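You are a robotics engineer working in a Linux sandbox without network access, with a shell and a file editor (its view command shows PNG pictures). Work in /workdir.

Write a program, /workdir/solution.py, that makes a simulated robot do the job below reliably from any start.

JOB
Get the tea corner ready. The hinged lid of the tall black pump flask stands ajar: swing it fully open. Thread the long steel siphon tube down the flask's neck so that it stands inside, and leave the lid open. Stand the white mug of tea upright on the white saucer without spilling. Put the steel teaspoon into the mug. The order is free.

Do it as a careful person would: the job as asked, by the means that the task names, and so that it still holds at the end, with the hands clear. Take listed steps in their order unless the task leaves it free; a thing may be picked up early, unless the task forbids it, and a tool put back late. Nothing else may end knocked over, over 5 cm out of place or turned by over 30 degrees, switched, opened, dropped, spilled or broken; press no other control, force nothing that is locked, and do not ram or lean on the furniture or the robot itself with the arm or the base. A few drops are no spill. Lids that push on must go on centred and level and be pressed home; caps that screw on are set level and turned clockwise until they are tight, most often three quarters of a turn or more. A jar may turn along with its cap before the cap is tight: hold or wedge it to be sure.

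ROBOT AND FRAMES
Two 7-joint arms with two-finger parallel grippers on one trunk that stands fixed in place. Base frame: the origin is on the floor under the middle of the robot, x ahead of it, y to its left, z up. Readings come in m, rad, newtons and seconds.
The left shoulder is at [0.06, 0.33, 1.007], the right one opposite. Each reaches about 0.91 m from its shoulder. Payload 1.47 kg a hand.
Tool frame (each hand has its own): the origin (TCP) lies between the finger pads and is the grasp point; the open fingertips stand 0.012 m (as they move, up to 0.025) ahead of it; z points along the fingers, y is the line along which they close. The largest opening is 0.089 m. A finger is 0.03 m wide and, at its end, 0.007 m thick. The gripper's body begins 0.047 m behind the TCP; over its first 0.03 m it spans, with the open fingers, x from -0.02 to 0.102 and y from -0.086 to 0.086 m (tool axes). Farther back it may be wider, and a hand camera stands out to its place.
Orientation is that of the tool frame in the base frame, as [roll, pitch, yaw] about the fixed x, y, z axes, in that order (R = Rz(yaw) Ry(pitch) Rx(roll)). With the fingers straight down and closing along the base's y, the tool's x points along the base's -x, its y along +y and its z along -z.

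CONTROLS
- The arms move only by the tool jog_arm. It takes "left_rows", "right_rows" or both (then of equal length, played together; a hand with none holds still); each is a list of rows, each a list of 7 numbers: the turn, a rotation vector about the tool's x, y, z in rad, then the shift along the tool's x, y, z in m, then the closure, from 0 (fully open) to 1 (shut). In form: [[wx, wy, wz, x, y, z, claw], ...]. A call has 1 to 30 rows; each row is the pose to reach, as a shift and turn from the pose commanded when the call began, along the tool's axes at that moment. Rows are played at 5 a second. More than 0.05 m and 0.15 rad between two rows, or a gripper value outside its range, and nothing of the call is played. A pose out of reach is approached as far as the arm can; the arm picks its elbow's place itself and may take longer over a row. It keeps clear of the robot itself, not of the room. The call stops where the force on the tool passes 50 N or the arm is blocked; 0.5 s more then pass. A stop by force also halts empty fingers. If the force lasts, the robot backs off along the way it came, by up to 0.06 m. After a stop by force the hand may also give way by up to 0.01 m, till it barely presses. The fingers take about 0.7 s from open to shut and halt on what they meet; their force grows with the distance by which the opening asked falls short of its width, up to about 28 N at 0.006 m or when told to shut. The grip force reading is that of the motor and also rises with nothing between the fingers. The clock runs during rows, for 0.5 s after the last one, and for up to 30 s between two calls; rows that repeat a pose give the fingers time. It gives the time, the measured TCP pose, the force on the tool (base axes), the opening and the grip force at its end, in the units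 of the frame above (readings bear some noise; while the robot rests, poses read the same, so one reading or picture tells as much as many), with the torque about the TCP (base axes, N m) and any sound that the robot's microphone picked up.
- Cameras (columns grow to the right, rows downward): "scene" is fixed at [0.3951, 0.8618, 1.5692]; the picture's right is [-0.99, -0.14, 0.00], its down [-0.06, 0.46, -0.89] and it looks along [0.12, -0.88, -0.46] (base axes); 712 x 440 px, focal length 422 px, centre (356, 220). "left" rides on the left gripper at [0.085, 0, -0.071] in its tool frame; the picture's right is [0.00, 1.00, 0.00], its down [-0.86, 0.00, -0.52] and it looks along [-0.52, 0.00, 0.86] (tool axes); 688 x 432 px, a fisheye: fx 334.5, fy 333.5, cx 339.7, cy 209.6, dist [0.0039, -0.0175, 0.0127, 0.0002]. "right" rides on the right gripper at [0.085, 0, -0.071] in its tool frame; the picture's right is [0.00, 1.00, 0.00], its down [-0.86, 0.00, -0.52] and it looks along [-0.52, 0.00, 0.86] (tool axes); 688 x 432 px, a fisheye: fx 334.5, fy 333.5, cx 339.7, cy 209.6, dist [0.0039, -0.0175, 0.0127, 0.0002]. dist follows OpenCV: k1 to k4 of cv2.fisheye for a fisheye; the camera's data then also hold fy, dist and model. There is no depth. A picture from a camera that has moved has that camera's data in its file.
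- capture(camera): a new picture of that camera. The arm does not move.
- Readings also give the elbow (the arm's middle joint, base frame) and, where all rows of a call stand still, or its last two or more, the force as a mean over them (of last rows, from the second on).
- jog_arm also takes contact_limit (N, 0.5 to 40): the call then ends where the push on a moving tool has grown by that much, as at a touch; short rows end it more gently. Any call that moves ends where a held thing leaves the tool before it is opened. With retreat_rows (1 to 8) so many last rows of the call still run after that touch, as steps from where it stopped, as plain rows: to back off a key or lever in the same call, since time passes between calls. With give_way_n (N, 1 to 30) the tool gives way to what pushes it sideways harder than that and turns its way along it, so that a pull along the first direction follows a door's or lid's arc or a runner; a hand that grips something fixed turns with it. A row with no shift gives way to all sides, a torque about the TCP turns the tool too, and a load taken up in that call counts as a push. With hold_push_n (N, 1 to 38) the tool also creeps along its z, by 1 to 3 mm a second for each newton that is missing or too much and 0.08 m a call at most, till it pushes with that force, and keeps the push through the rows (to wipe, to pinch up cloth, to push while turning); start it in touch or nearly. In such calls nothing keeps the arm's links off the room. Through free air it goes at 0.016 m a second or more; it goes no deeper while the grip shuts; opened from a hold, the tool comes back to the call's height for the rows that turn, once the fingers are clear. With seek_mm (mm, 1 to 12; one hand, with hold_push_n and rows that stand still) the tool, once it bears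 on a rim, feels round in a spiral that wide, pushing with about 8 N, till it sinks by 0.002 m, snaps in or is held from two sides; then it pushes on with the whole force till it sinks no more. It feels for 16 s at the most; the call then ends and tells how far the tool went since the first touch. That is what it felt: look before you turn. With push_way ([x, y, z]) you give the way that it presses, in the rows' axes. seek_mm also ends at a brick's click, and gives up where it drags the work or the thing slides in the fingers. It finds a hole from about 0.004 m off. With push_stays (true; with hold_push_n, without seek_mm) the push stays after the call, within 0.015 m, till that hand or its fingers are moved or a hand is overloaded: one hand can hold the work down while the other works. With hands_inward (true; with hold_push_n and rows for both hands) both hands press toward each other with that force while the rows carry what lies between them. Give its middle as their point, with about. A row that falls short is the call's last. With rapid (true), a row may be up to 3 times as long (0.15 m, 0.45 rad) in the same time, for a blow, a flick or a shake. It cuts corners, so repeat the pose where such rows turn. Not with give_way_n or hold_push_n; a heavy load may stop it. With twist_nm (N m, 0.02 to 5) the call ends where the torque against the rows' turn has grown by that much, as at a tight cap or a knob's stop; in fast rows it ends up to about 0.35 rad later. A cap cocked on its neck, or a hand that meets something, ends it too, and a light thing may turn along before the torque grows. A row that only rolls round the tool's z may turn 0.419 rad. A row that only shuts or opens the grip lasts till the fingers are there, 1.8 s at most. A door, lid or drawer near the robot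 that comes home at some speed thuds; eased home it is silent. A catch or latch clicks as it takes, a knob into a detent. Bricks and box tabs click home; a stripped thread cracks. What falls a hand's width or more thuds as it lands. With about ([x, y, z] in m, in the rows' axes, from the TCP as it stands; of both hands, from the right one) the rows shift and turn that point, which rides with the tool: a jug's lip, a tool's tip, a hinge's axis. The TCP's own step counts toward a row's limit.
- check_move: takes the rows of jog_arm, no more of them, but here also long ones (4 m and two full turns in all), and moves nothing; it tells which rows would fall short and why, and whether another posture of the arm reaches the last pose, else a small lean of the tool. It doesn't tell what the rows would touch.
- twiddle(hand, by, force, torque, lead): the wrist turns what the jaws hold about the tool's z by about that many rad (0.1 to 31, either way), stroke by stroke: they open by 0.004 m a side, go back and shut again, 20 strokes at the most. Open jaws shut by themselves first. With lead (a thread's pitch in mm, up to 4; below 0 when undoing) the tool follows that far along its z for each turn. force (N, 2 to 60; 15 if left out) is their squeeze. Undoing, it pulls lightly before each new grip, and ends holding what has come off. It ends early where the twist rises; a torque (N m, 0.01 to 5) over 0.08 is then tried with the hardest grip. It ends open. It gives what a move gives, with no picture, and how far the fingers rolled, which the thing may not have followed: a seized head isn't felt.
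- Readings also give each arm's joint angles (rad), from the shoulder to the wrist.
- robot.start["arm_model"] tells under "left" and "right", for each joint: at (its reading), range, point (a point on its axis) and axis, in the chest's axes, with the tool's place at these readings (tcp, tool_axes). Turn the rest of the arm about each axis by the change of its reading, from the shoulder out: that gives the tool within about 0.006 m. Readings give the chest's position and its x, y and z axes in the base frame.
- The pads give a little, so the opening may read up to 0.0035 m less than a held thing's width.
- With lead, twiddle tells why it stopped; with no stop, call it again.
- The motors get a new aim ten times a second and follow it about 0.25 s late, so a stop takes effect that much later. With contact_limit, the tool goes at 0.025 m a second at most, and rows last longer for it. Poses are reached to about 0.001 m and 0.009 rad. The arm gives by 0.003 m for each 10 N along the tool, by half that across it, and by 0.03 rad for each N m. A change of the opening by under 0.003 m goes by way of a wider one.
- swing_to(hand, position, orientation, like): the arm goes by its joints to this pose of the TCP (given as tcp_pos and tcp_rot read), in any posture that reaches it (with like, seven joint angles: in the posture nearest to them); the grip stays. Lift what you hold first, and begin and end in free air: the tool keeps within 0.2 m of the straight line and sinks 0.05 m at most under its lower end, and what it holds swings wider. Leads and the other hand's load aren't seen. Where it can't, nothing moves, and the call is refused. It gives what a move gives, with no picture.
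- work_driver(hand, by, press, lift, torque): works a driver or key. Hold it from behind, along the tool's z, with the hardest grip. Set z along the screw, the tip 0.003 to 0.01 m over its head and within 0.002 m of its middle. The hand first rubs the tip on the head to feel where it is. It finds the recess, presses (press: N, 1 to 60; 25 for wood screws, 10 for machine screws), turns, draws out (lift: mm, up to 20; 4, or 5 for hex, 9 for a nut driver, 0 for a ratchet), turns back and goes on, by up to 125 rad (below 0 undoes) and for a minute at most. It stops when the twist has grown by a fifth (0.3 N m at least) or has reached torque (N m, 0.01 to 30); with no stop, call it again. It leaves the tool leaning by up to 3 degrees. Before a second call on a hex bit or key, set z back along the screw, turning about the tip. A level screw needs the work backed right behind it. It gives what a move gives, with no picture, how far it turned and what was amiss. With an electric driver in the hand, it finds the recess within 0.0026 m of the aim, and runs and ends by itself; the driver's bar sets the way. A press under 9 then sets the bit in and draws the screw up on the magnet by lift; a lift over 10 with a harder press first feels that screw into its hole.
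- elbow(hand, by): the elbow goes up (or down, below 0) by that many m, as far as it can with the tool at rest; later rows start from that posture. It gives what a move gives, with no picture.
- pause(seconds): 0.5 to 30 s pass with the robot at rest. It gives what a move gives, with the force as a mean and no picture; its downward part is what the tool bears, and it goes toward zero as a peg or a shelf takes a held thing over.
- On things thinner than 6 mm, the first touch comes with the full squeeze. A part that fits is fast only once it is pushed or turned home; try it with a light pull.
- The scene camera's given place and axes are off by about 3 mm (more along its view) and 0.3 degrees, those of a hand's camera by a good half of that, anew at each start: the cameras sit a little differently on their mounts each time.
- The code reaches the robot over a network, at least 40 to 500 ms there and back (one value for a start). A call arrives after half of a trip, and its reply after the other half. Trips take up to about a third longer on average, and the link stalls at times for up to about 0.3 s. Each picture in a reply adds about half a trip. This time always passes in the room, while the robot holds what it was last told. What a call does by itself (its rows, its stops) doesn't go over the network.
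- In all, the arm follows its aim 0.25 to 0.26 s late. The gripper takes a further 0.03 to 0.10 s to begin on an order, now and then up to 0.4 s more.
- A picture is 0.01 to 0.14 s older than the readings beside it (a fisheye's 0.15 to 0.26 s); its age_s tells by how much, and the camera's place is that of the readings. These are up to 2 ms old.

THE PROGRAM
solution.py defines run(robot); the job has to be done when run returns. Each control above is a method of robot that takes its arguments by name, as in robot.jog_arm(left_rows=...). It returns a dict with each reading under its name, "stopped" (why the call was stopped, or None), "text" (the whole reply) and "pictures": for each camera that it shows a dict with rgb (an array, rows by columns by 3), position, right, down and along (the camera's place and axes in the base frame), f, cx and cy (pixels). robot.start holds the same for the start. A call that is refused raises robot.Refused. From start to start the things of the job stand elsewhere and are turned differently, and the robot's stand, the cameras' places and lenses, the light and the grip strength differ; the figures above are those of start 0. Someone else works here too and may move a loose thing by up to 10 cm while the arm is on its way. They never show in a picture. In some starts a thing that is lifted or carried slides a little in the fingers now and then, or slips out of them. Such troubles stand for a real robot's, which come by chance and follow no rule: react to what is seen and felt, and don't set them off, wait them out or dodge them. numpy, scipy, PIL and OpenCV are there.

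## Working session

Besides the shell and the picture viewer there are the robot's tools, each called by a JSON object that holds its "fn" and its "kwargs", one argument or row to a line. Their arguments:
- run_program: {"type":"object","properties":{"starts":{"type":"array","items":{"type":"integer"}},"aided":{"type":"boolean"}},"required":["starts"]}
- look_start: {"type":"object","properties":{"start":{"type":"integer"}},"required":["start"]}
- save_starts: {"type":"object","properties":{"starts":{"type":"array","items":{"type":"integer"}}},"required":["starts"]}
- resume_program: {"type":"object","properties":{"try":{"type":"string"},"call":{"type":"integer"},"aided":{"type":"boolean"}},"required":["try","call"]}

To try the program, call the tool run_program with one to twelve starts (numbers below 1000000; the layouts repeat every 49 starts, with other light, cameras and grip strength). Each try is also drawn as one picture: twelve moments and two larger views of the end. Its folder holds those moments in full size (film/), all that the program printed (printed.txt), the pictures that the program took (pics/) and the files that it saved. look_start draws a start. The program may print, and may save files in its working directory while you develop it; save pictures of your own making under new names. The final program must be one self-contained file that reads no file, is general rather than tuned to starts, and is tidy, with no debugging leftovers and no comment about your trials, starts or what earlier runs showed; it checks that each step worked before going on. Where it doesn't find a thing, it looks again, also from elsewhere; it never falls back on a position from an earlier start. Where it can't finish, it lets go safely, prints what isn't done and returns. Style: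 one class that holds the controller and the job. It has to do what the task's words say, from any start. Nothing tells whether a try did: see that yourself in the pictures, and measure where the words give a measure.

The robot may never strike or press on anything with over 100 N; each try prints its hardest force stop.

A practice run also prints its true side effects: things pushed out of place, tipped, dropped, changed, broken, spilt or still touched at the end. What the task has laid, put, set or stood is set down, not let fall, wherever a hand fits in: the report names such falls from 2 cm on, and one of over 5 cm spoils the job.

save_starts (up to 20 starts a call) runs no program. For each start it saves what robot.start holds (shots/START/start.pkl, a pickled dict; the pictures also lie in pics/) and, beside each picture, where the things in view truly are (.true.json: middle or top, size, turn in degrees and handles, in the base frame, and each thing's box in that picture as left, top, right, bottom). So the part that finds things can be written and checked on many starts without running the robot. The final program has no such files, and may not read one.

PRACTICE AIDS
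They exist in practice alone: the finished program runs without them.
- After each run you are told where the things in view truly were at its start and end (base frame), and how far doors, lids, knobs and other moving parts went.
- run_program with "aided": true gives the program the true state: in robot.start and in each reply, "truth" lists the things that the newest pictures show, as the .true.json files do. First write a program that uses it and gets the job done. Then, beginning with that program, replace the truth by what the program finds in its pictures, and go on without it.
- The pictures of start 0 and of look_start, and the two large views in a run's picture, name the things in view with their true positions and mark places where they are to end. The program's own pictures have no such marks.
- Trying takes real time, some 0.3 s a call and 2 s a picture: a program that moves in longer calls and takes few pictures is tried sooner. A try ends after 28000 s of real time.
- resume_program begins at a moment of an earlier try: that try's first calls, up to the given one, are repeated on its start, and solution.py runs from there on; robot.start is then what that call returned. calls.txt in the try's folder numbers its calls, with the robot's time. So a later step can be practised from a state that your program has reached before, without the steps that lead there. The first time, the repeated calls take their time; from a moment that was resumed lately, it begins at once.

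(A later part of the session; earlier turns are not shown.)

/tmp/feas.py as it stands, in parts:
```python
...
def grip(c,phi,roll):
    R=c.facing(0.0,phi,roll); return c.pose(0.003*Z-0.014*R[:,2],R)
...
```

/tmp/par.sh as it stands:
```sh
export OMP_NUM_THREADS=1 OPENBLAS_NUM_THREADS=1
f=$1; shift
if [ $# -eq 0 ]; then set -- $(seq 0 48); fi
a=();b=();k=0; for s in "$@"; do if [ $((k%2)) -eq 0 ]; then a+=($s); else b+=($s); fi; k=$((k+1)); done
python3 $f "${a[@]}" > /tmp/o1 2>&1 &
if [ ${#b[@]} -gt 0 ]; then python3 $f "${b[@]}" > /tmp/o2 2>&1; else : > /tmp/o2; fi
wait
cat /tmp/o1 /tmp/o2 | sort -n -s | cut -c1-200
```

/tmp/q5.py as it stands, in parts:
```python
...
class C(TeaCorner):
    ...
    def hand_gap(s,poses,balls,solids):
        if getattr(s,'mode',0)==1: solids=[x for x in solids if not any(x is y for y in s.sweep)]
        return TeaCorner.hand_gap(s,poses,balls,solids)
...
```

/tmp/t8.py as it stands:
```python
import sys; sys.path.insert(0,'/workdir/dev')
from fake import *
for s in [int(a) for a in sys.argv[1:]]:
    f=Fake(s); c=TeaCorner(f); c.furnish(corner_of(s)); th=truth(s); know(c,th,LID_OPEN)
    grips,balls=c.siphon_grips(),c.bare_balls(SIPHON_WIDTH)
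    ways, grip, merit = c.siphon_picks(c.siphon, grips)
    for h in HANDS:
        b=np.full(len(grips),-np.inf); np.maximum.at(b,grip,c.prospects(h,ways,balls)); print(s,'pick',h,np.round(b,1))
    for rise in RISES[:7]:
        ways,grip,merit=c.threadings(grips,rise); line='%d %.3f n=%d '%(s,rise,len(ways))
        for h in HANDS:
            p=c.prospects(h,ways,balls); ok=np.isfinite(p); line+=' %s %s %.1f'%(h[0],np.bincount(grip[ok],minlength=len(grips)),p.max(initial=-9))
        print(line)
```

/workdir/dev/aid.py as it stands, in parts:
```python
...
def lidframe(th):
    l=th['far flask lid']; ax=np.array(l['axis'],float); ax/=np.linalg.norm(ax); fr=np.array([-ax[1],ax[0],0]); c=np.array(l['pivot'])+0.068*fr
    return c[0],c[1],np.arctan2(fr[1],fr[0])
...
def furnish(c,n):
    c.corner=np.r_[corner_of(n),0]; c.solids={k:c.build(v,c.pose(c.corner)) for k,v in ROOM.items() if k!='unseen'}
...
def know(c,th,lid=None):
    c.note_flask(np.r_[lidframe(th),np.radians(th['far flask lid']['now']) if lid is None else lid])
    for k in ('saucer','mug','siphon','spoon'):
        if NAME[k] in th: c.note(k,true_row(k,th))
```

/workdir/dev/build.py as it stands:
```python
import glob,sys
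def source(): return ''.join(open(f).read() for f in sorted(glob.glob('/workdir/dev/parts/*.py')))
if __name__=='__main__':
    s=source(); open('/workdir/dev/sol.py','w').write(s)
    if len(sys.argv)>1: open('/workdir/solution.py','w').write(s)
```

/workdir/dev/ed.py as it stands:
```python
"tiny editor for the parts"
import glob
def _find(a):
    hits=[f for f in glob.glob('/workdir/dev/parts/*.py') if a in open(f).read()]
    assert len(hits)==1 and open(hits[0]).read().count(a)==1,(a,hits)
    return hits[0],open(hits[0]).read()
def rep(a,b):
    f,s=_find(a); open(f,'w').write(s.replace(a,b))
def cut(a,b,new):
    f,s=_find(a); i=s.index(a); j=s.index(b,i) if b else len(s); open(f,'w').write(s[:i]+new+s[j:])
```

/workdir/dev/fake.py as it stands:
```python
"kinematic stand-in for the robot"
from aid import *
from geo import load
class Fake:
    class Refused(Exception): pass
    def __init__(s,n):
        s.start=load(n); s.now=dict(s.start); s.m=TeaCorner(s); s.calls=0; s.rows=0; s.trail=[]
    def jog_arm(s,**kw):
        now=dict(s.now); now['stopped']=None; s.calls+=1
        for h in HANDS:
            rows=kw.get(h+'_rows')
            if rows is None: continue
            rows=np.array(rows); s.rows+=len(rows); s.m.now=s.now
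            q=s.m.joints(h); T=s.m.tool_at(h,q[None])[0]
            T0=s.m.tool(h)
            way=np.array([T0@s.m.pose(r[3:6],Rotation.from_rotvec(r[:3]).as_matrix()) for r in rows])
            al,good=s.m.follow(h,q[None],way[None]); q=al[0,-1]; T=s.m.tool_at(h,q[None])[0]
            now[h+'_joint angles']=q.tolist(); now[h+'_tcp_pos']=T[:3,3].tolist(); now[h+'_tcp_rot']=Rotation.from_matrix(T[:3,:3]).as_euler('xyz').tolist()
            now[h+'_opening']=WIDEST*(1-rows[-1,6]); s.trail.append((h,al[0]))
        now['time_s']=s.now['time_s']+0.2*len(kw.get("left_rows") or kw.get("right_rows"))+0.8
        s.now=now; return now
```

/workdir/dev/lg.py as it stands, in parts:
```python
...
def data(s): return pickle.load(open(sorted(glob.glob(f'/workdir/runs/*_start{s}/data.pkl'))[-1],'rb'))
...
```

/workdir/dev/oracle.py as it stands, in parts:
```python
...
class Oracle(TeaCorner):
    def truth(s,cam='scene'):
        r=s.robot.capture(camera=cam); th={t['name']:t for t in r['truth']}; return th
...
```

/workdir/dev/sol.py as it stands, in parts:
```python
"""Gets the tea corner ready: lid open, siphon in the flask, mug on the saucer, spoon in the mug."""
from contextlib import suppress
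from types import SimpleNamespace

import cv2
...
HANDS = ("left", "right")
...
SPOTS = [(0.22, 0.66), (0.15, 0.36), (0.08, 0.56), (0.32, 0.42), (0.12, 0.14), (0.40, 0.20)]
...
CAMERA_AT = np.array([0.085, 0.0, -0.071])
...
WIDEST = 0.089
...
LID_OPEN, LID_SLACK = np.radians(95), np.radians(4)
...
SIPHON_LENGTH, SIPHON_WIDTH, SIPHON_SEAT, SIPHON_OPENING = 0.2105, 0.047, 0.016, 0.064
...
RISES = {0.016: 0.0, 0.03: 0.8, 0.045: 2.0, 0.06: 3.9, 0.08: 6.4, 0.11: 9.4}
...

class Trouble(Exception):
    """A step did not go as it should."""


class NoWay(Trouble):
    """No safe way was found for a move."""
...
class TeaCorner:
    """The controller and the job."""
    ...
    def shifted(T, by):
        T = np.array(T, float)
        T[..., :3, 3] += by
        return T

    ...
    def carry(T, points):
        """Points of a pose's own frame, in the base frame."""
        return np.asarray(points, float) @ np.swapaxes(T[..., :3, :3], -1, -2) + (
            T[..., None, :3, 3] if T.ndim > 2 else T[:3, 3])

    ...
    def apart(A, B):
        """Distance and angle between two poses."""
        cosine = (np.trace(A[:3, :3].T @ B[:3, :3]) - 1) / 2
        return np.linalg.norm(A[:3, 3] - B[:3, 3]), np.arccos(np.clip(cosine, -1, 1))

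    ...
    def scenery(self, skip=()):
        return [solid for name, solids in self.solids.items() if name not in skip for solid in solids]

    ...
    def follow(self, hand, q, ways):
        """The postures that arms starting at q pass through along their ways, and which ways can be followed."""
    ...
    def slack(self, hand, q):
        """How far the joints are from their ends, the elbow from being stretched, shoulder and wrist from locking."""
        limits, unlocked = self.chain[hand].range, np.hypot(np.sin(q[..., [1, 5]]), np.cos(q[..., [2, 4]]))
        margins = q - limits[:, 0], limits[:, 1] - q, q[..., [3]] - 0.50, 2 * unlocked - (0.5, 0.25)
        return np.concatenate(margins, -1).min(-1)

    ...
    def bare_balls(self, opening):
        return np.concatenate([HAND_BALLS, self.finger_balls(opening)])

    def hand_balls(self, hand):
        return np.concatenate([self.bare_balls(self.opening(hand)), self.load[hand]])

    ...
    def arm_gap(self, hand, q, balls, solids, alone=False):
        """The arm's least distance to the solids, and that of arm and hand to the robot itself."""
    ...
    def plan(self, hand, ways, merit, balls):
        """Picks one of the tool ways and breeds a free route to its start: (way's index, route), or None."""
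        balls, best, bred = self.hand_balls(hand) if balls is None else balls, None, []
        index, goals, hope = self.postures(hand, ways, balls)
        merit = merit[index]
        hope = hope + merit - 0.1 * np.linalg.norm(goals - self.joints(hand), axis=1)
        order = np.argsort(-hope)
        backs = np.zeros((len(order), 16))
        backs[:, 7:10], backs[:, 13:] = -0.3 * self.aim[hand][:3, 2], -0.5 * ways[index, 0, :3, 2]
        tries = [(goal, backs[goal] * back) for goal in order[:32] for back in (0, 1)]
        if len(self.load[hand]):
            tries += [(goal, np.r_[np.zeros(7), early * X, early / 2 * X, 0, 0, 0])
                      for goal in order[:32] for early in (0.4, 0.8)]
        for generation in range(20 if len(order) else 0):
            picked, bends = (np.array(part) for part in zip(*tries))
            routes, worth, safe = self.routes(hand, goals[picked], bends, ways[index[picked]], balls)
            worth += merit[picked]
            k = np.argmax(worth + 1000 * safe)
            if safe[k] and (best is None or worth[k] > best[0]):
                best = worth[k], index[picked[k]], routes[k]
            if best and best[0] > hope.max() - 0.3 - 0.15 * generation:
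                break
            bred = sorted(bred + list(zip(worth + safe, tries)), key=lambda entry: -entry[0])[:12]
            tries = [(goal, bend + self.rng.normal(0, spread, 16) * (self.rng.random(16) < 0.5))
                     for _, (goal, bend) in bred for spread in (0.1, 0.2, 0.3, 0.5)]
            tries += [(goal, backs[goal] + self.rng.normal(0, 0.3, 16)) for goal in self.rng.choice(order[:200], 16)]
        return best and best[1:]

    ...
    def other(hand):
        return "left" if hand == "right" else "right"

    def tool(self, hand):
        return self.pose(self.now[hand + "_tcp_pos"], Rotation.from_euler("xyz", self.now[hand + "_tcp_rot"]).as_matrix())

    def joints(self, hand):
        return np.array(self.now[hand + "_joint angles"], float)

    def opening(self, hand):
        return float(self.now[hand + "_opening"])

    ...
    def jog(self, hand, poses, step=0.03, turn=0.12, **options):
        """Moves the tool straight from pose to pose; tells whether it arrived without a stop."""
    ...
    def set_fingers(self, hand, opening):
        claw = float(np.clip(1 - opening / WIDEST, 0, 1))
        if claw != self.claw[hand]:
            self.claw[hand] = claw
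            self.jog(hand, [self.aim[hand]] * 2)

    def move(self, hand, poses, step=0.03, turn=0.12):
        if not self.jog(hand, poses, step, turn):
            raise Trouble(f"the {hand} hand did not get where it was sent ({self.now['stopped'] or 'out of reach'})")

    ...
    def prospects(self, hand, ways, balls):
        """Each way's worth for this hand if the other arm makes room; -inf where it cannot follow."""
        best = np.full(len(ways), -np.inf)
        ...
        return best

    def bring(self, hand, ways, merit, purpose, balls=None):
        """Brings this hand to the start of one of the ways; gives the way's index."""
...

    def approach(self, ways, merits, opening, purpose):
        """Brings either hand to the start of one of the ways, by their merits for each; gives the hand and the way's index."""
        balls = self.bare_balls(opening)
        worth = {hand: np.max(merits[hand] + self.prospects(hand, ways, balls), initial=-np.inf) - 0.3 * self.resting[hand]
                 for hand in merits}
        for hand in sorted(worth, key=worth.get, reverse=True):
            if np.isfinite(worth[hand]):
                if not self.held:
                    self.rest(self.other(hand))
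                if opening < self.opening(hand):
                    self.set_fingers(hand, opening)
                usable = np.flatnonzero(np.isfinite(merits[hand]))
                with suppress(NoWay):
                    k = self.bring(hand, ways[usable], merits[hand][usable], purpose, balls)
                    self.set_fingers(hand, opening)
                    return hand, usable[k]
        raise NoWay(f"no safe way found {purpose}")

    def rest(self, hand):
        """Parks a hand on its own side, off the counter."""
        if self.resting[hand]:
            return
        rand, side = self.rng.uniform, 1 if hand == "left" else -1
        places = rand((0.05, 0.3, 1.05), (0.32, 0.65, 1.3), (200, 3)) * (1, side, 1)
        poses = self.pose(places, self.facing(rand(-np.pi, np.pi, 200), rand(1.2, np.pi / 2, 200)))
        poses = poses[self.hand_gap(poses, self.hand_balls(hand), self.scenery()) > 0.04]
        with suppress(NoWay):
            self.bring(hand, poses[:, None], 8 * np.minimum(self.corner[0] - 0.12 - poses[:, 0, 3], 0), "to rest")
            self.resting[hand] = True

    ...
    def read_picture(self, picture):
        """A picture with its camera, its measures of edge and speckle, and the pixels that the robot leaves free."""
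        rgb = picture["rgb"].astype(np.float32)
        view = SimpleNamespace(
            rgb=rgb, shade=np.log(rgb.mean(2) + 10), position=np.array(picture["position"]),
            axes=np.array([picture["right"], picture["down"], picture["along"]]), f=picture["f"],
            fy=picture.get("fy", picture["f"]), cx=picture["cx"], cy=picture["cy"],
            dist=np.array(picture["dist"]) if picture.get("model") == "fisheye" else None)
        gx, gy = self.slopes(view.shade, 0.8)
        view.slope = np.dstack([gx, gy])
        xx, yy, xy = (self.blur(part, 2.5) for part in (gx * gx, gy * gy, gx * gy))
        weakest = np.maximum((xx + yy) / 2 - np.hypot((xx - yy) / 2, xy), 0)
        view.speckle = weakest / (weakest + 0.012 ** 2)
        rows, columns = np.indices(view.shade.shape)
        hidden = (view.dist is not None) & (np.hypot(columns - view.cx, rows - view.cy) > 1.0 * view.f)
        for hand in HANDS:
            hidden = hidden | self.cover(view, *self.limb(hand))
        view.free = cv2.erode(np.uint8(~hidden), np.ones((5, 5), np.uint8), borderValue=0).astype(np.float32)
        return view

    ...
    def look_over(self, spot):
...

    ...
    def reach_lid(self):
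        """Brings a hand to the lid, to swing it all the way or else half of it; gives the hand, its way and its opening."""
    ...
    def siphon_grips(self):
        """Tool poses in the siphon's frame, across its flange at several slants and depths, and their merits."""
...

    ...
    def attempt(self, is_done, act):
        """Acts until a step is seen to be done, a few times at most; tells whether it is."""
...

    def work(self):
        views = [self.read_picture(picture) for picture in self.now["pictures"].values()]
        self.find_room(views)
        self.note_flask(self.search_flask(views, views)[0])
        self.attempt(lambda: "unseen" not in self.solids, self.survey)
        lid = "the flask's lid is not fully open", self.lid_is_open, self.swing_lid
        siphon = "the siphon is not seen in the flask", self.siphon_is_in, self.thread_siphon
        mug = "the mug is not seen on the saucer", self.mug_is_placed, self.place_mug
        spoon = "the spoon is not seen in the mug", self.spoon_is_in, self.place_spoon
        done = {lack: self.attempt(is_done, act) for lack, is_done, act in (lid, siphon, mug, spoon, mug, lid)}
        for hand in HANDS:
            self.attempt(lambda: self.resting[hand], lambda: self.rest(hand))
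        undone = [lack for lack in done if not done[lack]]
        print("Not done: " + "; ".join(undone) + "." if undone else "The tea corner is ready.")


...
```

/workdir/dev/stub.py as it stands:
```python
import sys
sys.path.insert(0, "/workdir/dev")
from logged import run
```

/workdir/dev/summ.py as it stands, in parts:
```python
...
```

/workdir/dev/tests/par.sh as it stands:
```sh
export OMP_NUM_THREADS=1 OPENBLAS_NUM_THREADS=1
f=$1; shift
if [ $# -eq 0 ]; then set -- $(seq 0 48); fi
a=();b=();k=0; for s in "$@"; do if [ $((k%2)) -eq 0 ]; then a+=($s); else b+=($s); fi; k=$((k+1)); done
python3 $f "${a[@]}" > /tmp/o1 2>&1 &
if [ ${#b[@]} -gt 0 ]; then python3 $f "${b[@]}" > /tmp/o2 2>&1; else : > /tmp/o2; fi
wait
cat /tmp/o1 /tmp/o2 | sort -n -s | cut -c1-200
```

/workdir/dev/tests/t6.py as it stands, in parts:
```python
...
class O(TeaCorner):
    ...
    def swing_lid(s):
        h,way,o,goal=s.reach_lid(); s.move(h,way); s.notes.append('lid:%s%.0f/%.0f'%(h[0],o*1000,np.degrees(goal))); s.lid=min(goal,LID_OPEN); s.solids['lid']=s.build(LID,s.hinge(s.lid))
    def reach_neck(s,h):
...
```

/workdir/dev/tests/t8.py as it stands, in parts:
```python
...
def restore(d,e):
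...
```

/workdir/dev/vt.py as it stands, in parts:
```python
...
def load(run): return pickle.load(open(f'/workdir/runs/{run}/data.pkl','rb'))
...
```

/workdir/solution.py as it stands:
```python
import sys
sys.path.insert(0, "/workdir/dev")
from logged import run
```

```bash
cd /workdir && cat > /tmp/e6.py <<'E'
from ed import *
cut('''    def approach(self, ways''','''    def rest(self, hand):''','''    def run_up(self, hand, ways, balls, purpose):
        """Brings the hand into the open short of the ways, in a posture from which the arm can go on along one."""
        ways = ways[self.rng.integers(len(ways), size=300)]
        shifts = self.rng.uniform((-0.25, -0.1, -0.1), (-0.1, 0.1, 0.05), (len(ways), 1, 3))
        runs = self.shifted(ways[:, [0] * 4], shifts * np.linspace(1, 0.25, 4)[:, None])
        free = self.hand_gap(runs[:, 0], self.hand_balls(hand), self.scenery()) > 0.04
        self.bring(hand, np.concatenate([runs, ways], 1)[free], np.zeros(free.sum()), purpose, balls)

    def approach(self, ways, merits, opening, purpose):
        """Brings either hand to the start of one of the ways, by their merits for each; gives the hand and the way's index."""
        balls = self.bare_balls(opening)
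        worth = {hand: np.max(merits[hand] + self.prospects(hand, ways, balls), initial=-np.inf) - 0.3 * self.resting[hand]
                 for hand in merits}
        hands = [hand for hand in sorted(worth, key=worth.get, reverse=True) if np.isfinite(worth[hand])]
        for direct, hand in product((True, False), hands):
            if not self.held:
                self.rest(self.other(hand))
            if opening < self.opening(hand):
                self.set_fingers(hand, opening)
            usable = np.flatnonzero(np.isfinite(merits[hand]))
            with suppress(NoWay):
                if not direct:
                    self.run_up(hand, ways[usable], balls, purpose)
                k = self.bring(hand, ways[usable], merits[hand][usable], purpose, balls)
                self.set_fingers(hand, opening)
                return hand, usable[k]
        raise NoWay(f"no safe way found {purpose}")

''')
rep("from contextlib import suppress\n","from contextlib import suppress\nfrom itertools import product\n")
E
dev/py /tmp/e6.py; python3 dev/build.py; cat > /tmp/q6.py <<'E'
import sys; sys.path.insert(0,'/workdir/dev/tests')
from t8 import *
from fake import Fake
d=pickle.load(open('/workdir/runs/031_start1028/data.pkl','rb'))
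class C(TeaCorner):
    def routes(s,*a): s.gen+=1; return TeaCorner.routes(s,*a)
    def plan(s,*a):
        s.gen=0; r=TeaCorner.plan(s,*a); s.notes.append('%s%d%s'%(a[0][0],s.gen,'' if r else '!')); return r
    def run_up(s,*a): s.notes.append('RUN'); return TeaCorner.run_up(s,*a)
for i in map(int,sys.argv[1:]):
  for seed in range(5):
    e=d['data'][i]; c,_=restore(d,e); c.__class__=C; c.aim={h:c.tool(h) for h in HANDS}; c.solids=dict(c.solids)
    f=Fake(48); f.start=d['start']; f.m=TeaCorner(f); f.now=dict(e['now']); c.robot=f; c.rng=np.random.default_rng(seed); c.notes=[]
    try: r=c.reach_lid(); r=(r[0],r[2],round(np.degrees(r[3])))
    except Trouble as x: r=x
    print(i,seed,r,*c.notes,flush=True)
E
PYTHONPATH=/workdir/dev:$PYTHONPATH bash /tmp/par.sh /tmp/q6.py 6 8 10
```

```text
6 0 ('right', 0.075, 64) r7
6 1 ('right', 0.075, 96) r7
6 2 ('right', 0.075, 64) r9
6 3 ('right', 0.075, 64) r0! RUN r0! r3
6 4 ('right', 0.075, 64) r19
8 0 no safe way found to the lid r20! RUN r6 r20!
8 1 ('right', 0.075, 65) r20! RUN r8 r7
8 2 ('right', 0.075, 65) r20! RUN r14 r14
8 3 ('right', 0.075, 65) r20! RUN r8 r1
8 4 ('right', 0.075, 65) r20! RUN r6 r9
10 0 ('right', 0.075, 65) r16
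10 1 ('right', 0.075, 65) r20! RUN r10 r5
10 2 ('right', 0.075, 65) r20! RUN r13 r4
10 3 ('right', 0.075, 65) r13
10 4 ('right', 0.075, 65) r18
```

```bash
cd /workdir && cat > /tmp/e7.py <<'E'
from ed import *
cut('''        lid = "the flask's lid is not fully open"''','''        for hand in HANDS:
            self.attempt(lambda: self.resting''','''        steps = {"lid": (self.lid_is_open, self.swing_lid), "siphon": (self.siphon_is_in, self.thread_siphon),
                 "mug": (self.mug_is_placed, self.place_mug), "spoon": (self.spoon_is_in, self.place_spoon)}
        done = dict.fromkeys(steps, False)
        for name in ("lid", "siphon", "mug") * 2 + ("spoon",) * 2:
            done[name] = done[name] or self.attempt(*steps[name])
        for name in ("mug", "lid"):
            done[name] = self.attempt(*steps[name])
''')
rep('''        undone = [lack for lack in done if not done[lack]]
''','''        undone = [LACKS[name] for name in steps if not done[name]]
''')
rep('''

class Trouble(Exception):''','''LACKS = {"lid": "the flask's lid is not seen fully open", "siphon": "the siphon is not seen in the flask",
         "mug": "the mug is not seen on the saucer", "spoon": "the spoon is not seen in the mug"}


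class Trouble(Exception):''')
rep('''    def work(self):
''','''    def work(self):
        """Does the steps, comes back to those that failed, and checks those that a later one may have undone."""
''')
E
dev/py /tmp/e7.py; python3 dev/build.py; sed -n 96,108p dev/sol.py; tail -26 dev/sol.py
cat > dev/tests/t9.py <<'E'
"whole job with true places plus noise and real looks: counts planning failures"
import sys; sys.path.insert(0,'/workdir/dev')
from fake import *
import sol
class O(TeaCorner):
    def confirm(s,h): pass
    def check(s,n,h): pass
    def watch(s): pass
    def capture(s,c): return SimpleNamespace(position=s.carry(s.tool(c),CAMERA_AT))
    def from_above(s,v): return v
    def search_flask(s,v,f): return np.r_[lidframe(s.th),s.true_lid]+s.noise.normal(0,1,4)*(.0025,.0025,.02,.008),2
    def search(s,n,plans,known=None): return s.true[n]+s.noise.normal(0,1,3)*(.002,.002,.015),1
    def take(s,h,n,way,w): s.move(h,way); s.claw[h]=1-(w[0]+0.008)/WIDEST; s.jog(h,[s.aim[h]]); s.trail=[s.aim[h]]; s.notes.append(n[:3]+':'+h[0])
    def reach_lid(s):
        r=TeaCorner.reach_lid(s); s.true_lid=min(r[3],LID_OPEN); s.notes.append('lid:%s%.0f/%.0f'%(r[0][0],r[2]*1000,np.degrees(r[3]))); return r
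    def release(s,h):
        n=TeaCorner.release(s,h); s.true[n]=s.places[n]; return n
    def carry_mug(s,h,p): s.move(h,p); return True
    def ease(s,h,p,limit,step=0): s.move(h,p); return 0.005
    def neck_is_covered(s): return True
    def tea_hidden(s,v): return 0.1
    def run_up(s,*a): s.notes.append('RUN'); return TeaCorner.run_up(s,*a)
    def reach_neck(s,h):
        w=TeaCorner.reach_neck(s,h); s.notes.append('r%.0f'%(1000*list(RISES)[10-len(w)])); return w
for s in [int(a) for a in sys.argv[1:]] or range(49):
    f=Fake(s%49); c=O(f); c.rng=np.random.default_rng(s); c.noise=np.random.default_rng(s+1); c.notes=[]; furnish(c,s%49); c.th=th=truth(s%49); know(c,th); t0=time.time()
    c.true=dict(c.places); c.true_lid=c.lid; sol.print=lambda t: c.notes.append('['+t[9:].replace('no safe way found','NW')+']')
    for sp in SPOTS[:2]: c.look_over(sp)
    ok=[c.attempt(*x) for x in ((c.lid_is_open,c.swing_lid),(c.siphon_is_in,c.thread_siphon),(c.mug_is_placed,c.place_mug),(c.spoon_is_in,c.place_spoon),(c.mug_is_placed,c.place_mug),(c.lid_is_open,c.swing_lid))]
    print(s,s%49,'ok' if all(ok) else 'FAIL%s'%ok,*c.notes,'%.0fs'%(time.time()-t0),flush=True)
E
nproc; time bash /tmp/par.sh dev/tests/t9.py 48 97 0 1
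```

```text
# The stretches along which the long things can be pinched, from the heavy end on.
SHAFTS = {"siphon": [(0, 0, -.05), (0, 0, -.19)], "spoon": [(.008, 0, .011), (-.047, 0, .002)]}
PINCH_OPENING = 0.028
SHAPES = {"siphon": [(0, 0, 0.024, -0.025, 0.027), (0, 0, 0.005, -SIPHON_LENGTH, 0)],
          "mug": [(0, 0, MUG_RADIUS, 0, MUG_HEIGHT), (0.03, 0.079, -0.009, 0.009, 0.015, 0.085)],
          "saucer": [(0, 0, SAUCER_RADIUS, 0, SAUCER_HEIGHT)], "spoon": [(-0.07, 0.07, -0.014, 0.014, 0, 0.014)]}
LACKS = {"lid": "the flask's lid is not seen fully open", "siphon": "the siphon is not seen in the flask",
         "mug": "the mug is not seen on the saucer", "spoon": "the spoon is not seen in the mug"}


class Trouble(Exception):
    """A step did not go as it should."""

                troubles.append(type(trouble))
                if troubles.count(Lost) == 2 or troubles.count(NoWay) == 3:
                    break
        return False

    def work(self):
        """Does the steps, comes back to those that failed, and checks those that a later one may have undone."""
        views = [self.read_picture(picture) for picture in self.now["pictures"].values()]
        self.find_room(views)
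        self.note_flask(self.search_flask(views, views)[0])
        self.attempt(lambda: "unseen" not in self.solids, self.survey)
        steps = {"lid": (self.lid_is_open, self.swing_lid), "siphon": (self.siphon_is_in, self.thread_siphon),
                 "mug": (self.mug_is_placed, self.place_mug), "spoon": (self.spoon_is_in, self.place_spoon)}
        done = dict.fromkeys(steps, False)
        for name in ("lid", "siphon", "mug") * 2 + ("spoon",) * 2:
            done[name] = done[name] or self.attempt(*steps[name])
        for name in ("mug", "lid"):
            done[name] = self.attempt(*steps[name])
        for hand in HANDS:
            self.attempt(lambda: self.resting[hand], lambda: self.rest(hand))
        undone = [LACKS[name] for name in steps if not done[name]]
        print("Not done: " + "; ".join(undone) + "." if undone else "The tea corner is ready.")


def run(robot):
    TeaCorner(robot).work()
2
0 0 ok lid:r0/96 sip:r sip:r r16 mug:l spo:l 43s
1 1 ok lid:r0/96 sip:r r30 mug:l spo:l 32s
48 48 ok lid:r75/64 fla:r lid:r0/96 sip:r r45 mug:l spo:l 36s
97 48 ok lid:r75/65 fla:r lid:r0/96 sip:r r60 mug:l spo:l 40s
real	1m19.215s
user	2m19.642s
sys	0m8.333s
```

```bash
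cd /workdir && bash /tmp/par.sh dev/tests/t9.py $(seq 98 195) > /tmp/t9.out 2>&1; grep -c ok /tmp/t9.out; grep "FAIL\|\[\|RUN\|rror" /tmp/t9.out; grep -o " r[0-9]\+ " /tmp/t9.out | sort | uniq -c; grep "lid:.75" /tmp/t9.out | cut -d' ' -f2 | sort -n | uniq -c | tr '\n' ';'
```

```text
Still running in the background as job /tmp/bash_jobs.1000/a5fa1f7bae66 (pid 10992).
```

```bash
cat /tmp/bash_jobs.1000/a5fa1f7bae66/stdout; echo; grep " r60 \| r80 \| r110 " /tmp/t9.out | cut -d' ' -f2 | sort -n | uniq -c | tr '\n' ';' | tr -s ' '; echo; grep " r80 \| r110 " /tmp/t9.out
```

```text
98
      4  r110 
     41  r16 
     15  r30 
     31  r45 
      6  r60 
      1  r80 
      2 14;      2 21;      1 28;      2 37;      2 44;      1 48;
 1 10; 2 21; 1 28; 2 30; 1 37; 2 44; 2 48;
119 21 ok lid:r75/96 fla:r sip:r r110 mug:l spo:l 37s
128 30 ok lid:r0/96 sip:r r80 mug:l spo:l 42s
157 10 ok lid:r0/96 sip:r r110 mug:l spo:l 43s
168 21 ok lid:r75/96 fla:r sip:r r110 mug:l spo:l 51s
177 30 ok lid:r0/96 sip:r r110 mug:l spo:l 53s
```

```bash
cd /workdir && grep -H "rise 0.08\|rise 0.11\|rise 0.06" runs/*/log.txt | sed 's/log.txt//; s/runs.//' | cut -c1-70
```

```text
016_start146/:  161 54   rise 0.06 grip [-0.342 -0.01 ]
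016_start205/:  157 47   rise 0.06 grip [-0.954  0.003]
016_start44/:  111 44   rise 0.06 grip [-0.208 -0.004]
020_start402/:  152 44   rise 0.06 grip [-0.588 -0.003]
022_start364/:  176 53   rise 0.08 grip [-0.588 -0.003]
023_start373/:  150 43   rise 0.11 grip [-0.208 -0.004]
024_start373/:  134 43   rise 0.06 grip [-0.588 -0.009]
027_start380/:  140 49   rise 0.06 grip [-0.208 -0.004]
028_start387/:  174 61   rise 0.08 grip [-0.588 -0.003]
028_start391/:  201 61   rise 0.06 grip [-0.469 -0.004]
030_start1024/:  156 48   rise 0.06 grip [-0.208 -0.004]
030_start1024/:  177 55   rise 0.06 grip [-0.242 -0.004]
031_start1034/:  153 41   rise 0.11 grip [-0.695 -0.003]
```

```bash
cd /workdir && cat > /tmp/q7.py <<'E'
import sys; sys.path.insert(0,'/workdir/dev')
src=open('/workdir/dev/tests/t9.py').read().split('for s in [int')[0]; exec(src)
class P(O):
    def threadings(s,grips,rise,hands):
        r=TeaCorner.threadings(s,grips,rise,hands)
        pr=[np.isfinite(s.prospects(h,r[0],s.bare_balls(SIPHON_WIDTH))) for h in hands]
        s.notes.append('%s%.0f:%d/%s'%('T' if len(grips)>1 else 't',rise*1000,len(r[0]),','.join(str(p.sum()) for p in pr))+(str(sorted(set(r[1][np.any(pr,0)].tolist()))).replace(' ','') if len(grips)>1 and np.any(pr) and rise<0.07 else '')); return r
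    def hold(s,h,n,f):
        TeaCorner.hold(s,h,n,f); g=s.siphon_grips()[0]; s.notes.append('g%d'%np.argmin([sum(s.apart(x,s.grip)) for x in g]))
for s in [int(a) for a in sys.argv[1:]]:
    f=Fake(s%49); c=P(f); c.rng=np.random.default_rng(s); c.noise=np.random.default_rng(s+1); c.notes=[]; furnish(c,s%49); c.th=th=truth(s%49); know(c,th,LID_OPEN); t0=time.time()
    c.true=dict(c.places); c.true_lid=c.lid; sol.print=lambda t: c.notes.append('['+t[9:]+']')
    c.attempt(c.siphon_is_in,c.thread_siphon)
    print(s%49,s,*c.notes,flush=True)
E
sed -i 's/cut -c1-200/cut -c1-${W:-200}/' /tmp/par.sh; W=330 bash /tmp/par.sh /tmp/q7.py 5 54 103 10 59 108 21 70 119 30 79 128
```

```text
5 5 T16:0/0,0 T30:0/0,0 T45:27/24,2[0,1,3,5,7,8,9,11,12,13,14,15,17,19] T60:102/87,4[0,1,2,3,4,5,6,7,8,9,10,11,12,13,14,15,16,17,18,19] sip:l g11 t16:0/0 t30:0/0 t45:37/37 t60:94/91 r60
5 103 T16:0/0,0 T30:0/0,0 T45:32/29,0[1,3,5,7,9,10,11,12,13,15,17,19] T60:86/78,2[0,1,2,3,4,5,6,7,8,9,10,11,12,13,14,15,16,17,18,19] sip:l g1 t16:0/0 t30:0/0 t45:46/45 r45
5 54 T16:0/0,0 T30:0/0,0 T45:35/32,0[1,3,5,7,9,10,11,13,15,17,18,19] T60:66/59,1[0,1,2,3,4,5,6,7,8,9,10,11,12,13,14,15,17,18,19] sip:l g10 t16:0/0 t30:0/0 t45:27/27 r45
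10 59 T16:0/0,0 T30:1/0,0 T45:46/0,33[0,1,3,4,5,6,9,10,12,13,14,15,16,17,19] T60:89/0,68[0,1,2,3,4,5,6,7,8,9,10,11,12,13,14,15,16,17,18,19] sip:r g12 t16:0/0 t30:0/0 t45:22/20 r45
10 10 T16:0/0,0 T30:0/0,0 T45:44/0,30[1,2,3,4,5,6,7,9,11,12,13,15,17,18,19] T60:95/0,61[0,1,2,3,4,5,6,7,8,9,10,11,12,13,14,15,16,17,18] sip:r g2 t16:0/0 t30:1/0 t45:29/29 t60:67/55 r60
10 108 T16:0/0,0 T30:0/0,0 T45:44/0,34[0,1,2,3,4,5,7,9,10,11,13,14,15,16,17,18,19] sip:r g4 t16:0/0 t30:1/1 t45:25/21 t60:46/35 t80:70/45 t110:83/50 r110
21 21 T16:0/0,0 T30:0/0,0 T45:3/0,1[18] T60:0/0,0 sip:r g18 t16:0/0 t30:0/0 t45:1/1 t60:1/1 t80:7/7 r80
21 119 T16:0/0,0 T30:0/0,0 T45:1/0,1[8] T60:4/0,3[0,1,14] sip:r g8 t16:0/0 t30:0/0 t45:0/0 t60:1/1 t80:0/0 t110:26/11 r110
21 70 T16:0/0,0 T30:0/0,0 T45:1/0,1[16] T60:4/0,0 sip:r g16 t16:0/0 t30:0/0 t45:1/1 t60:6/2 t80:10/10 r80
30 79 T16:0/0,0 T30:0/0,0 T45:21/0,21[0,1,2,3,5,7,9,11,13,15,16,17,18,19] T60:71/0,51[0,1,2,3,4,5,6,7,8,9,10,12,13,14,15,16,17,18,19] sip:r g16 t16:0/0 t30:0/0 t45:3/3 r45
30 30 T16:0/0,0 T30:0/0,0 T45:19/0,16[1,3,6,7,9,10,11,13,16,18,19] T60:49/0,36[0,2,3,4,5,6,7,8,9,12,13,14,15,16,17,18] sip:r g10 t16:0/0 t30:0/0 t45:5/3 t60:35/26 r60
30 128 T16:0/0,0 T30:0/0,0 T45:13/0,13[0,1,3,9,13,15,19] T60:55/0,43[0,1,2,3,4,5,6,7,8,9,12,15,16,17,18,19] sip:r g19 t16:0/0 t30:0/0 t45:26/26 t60:32/30 r60
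```

```bash
cd /workdir && cat > /tmp/q8.py <<'E'
import sys; sys.path.insert(0,'/workdir/dev')
src=open('/workdir/dev/tests/t9.py').read().split('for s in [int')[0]; exec(src)
import copy
class Stop(Exception): pass
class P(O):
    def reach_neck(s,h):
        pickle.dump(({k:v for k,v in s.__dict__.items() if k not in('robot',)}|{'now':{k:v for k,v in s.now.items() if k!='pictures'}},h),open('/tmp/neck_%d.pkl'%s.id,'wb')); raise Stop
for s in [int(a) for a in sys.argv[1:]]:
    f=Fake(s%49); c=P(f); c.id=s; c.rng=np.random.default_rng(s); c.noise=np.random.default_rng(s+1); c.notes=[]; furnish(c,s%49); c.th=th=truth(s%49); know(c,th,LID_OPEN); t0=time.time()
    c.true=dict(c.places); c.true_lid=c.lid
    try: c.attempt(c.siphon_is_in,c.thread_siphon)
    except Stop: pass
E
bash /tmp/par.sh /tmp/q8.py 5 54 10 59 108 157 21 70 119 30 79 128 177 48 44 37
cat > /tmp/q9.py <<'E'
from aid import *
class C(TeaCorner):
    def routes(s,hand,goals,bends,ways,balls):
        r=TeaCorner.routes(s,hand,goals,bends,ways,balls); s.gen+=1
        k=np.argmax(r[1]); s.hist.append(r[1][k]); s.bestr=r[0][k],ways[k]; return r
for id in map(int,sys.argv[1:]):
    st,hand=pickle.load(open('/tmp/neck_%d.pkl'%id,'rb')); c=C.__new__(C); c.__dict__.update(st)
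    ways,_,merit=c.threadings(c.grip[None],0.06,[hand]); merit -= [0.5 * c.apart(c.aim[hand], way[0])[1] for way in ways]
    c.gen=0; c.hist=[]; t0=time.time(); f=c.plan(hand,ways,merit,c.bare_balls(SIPHON_WIDTH)); line='%d %s ways %d gen %d %s %.1fs'%(id,hand[0],len(ways),c.gen,'found' if f else 'NONE',time.time()-t0)
    if not f and c.gen:
        route,way=c.bestr; own=c.hand_balls(hand)
        g={k:c.hand_gap(route,own,v) for k,v in c.solids.items()}
        along,good=c.follow(hand,c.joints(hand)[None],np.concatenate([route,way[1:]])[None])
        ag=c.arm_gap(hand,along[0],c.bare_balls(.047),c.scenery()); sl=c.slack(hand,along[0]); ag2=c.arm_gap(hand,along[0,:40],own,c.scenery())
        line+=' '+str({k:(round(float(v.min()),3),int(v.argmin())) for k,v in g.items() if v.min()<0.02 and v.argmin()>0})+' good %d arm %.3f@%d laden %.3f slack %.2f@%d'%(good[0],ag.min(),ag.argmin(),ag2.min(),sl.min(),sl.argmin())+' hist '+str(np.round(c.hist[::6],1))
    print(line,flush=True)
E
PYTHONPATH=/workdir/dev:$PYTHONPATH W=260 bash /tmp/par.sh /tmp/q9.py 5 54 10 59 108 157 21 70 119 30 79 128 177 48 44 37
```

```text
5 l ways 94 gen 20 found 6.9s
10 r ways 59 gen 13 found 3.6s
21 r ways 2 gen 20 NONE 4.7s {'walls': (0.011, 33), 'flask': (-0.007, 31), 'lid': (0.02, 39)} good 1 arm 0.001@45 laden 0.025 slack 0.60@43 hist [-2.4 -1.2 -1.2 -0.5]
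30 r ways 41 gen 20 NONE 5.5s {'walls': (0.013, 34), 'cabinet': (0.006, 35), 'flask': (0.017, 39), 'lid': (0.003, 33)} good 1 arm 0.025@0 laden 0.025 slack 0.72@16 hist [-3.4  0.3  0.3 -0.3]
37 l ways 40 gen 20 NONE 6.7s {'flask': (0.007, 37)} good 1 arm 0.002@5 laden 0.002 slack 0.26@0 hist [-4.1 -1.  -0.4  0.3]
44 l ways 33 gen 11 found 4.2s
48 r ways 23 gen 6 found 2.0s
54 l ways 88 gen 18 found 6.5s
59 r ways 33 gen 11 found 3.5s
70 r ways 3 gen 20 NONE 5.1s {'walls': (0.008, 33), 'cabinet': (0.009, 21), 'flask': (0.009, 30)} good 1 arm 0.015@45 laden 0.025 slack 0.53@43 hist [-3.9 -0.9 -0.7 -0.6]
79 r ways 41 gen 16 found 5.2s
108 r ways 69 gen 20 NONE 5.9s {'cabinet': (0.005, 33), 'flask': (-0.01, 13), 'lid': (-0.002, 10)} good 1 arm 0.025@44 laden 0.025 slack 0.80@35 hist [-2.1 -1.4 -1.5 -1.1]
119 r ways 1 gen 0 NONE 0.1s
128 r ways 52 gen 20 NONE 5.3s {'flask': (-0.011, 9), 'lid': (0.001, 9)} good 1 arm 0.025@0 laden 0.025 slack 0.68@42 hist [-2.7 -1.6 -1.  -1.3]
157 r ways 70 gen 20 NONE 5.9s {'cabinet': (0.005, 33), 'flask': (-0.011, 9), 'lid': (0.002, 7)} good 1 arm 0.015@43 laden 0.024 slack 0.47@29 hist [-2.9 -2.1 -1.9 -1.8]
177 r ways 34 gen 20 NONE 5.9s {'counter': (0.01, 19), 'walls': (0.008, 34), 'flask': (-0.01, 34)} good 1 arm 0.021@45 laden 0.025 slack 0.73@43 hist [-1.2 -0.6 -0.5 -0.4]
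```

```bash
cd /workdir && cp dev/sol.py /tmp/sol_keep.py && sed -i 's/for generation in range(20 if len(order) else 0)/for generation in range(70 if len(order) else 0)/' dev/sol.py && PYTHONPATH=/workdir/dev:$PYTHONPATH W=260 bash /tmp/par.sh /tmp/q9.py 108 157 21 70 30 128 177 37; python3 dev/build.py
```

```text
21 r ways 2 gen 70 NONE 16.0s {'counter': (0.012, 5), 'walls': (0.011, 34), 'cabinet': (0.015, 33), 'flask': (0.018, 11), 'lid': (0.02, 39)} good 1 arm 0.003@45 laden 0.025 slack 0.59@43 hist [-2.4 -1.2 -1.2 -0.5 -0.6 -0.3 -0.3 -0.2 -0.2 -0.  -0.3 -0.1]
30 r ways 41 gen 26 found 9.1s
37 l ways 40 gen 21 found 7.5s
70 r ways 3 gen 32 found 8.0s
108 r ways 69 gen 51 found 12.5s
128 r ways 52 gen 70 NONE 21.9s {'flask': (-0.003, 8), 'lid': (-0.003, 8)} good 1 arm 0.025@0 laden 0.025 slack 0.69@42 hist [-2.7 -1.6 -1.  -1.3 -1.1 -1.  -1.2 -1.1 -1.3 -1.  -1.  -1.6]
157 r ways 70 gen 50 found 13.0s
177 r ways 34 gen 70 NONE 16.7s {'walls': (0.018, 33), 'flask': (0.002, 34), 'lid': (0.016, 34)} good 1 arm 0.019@45 laden 0.025 slack 0.73@43 hist [-1.2 -0.6 -0.5 -0.4 -0.5 -0.1 -0.1 -0.1 -0.1 -0.1 -0.  -0.3]
```

```bash
cd /workdir && cat > /tmp/e8.py <<'E'
from ed import *
rep("range(20 if len(order) else 0)","range(60 if len(order) else 0)")
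E
dev/py /tmp/e8.py; python3 dev/build.py
cmp solution.py dev/stub.py
```

```text
(no output)
```

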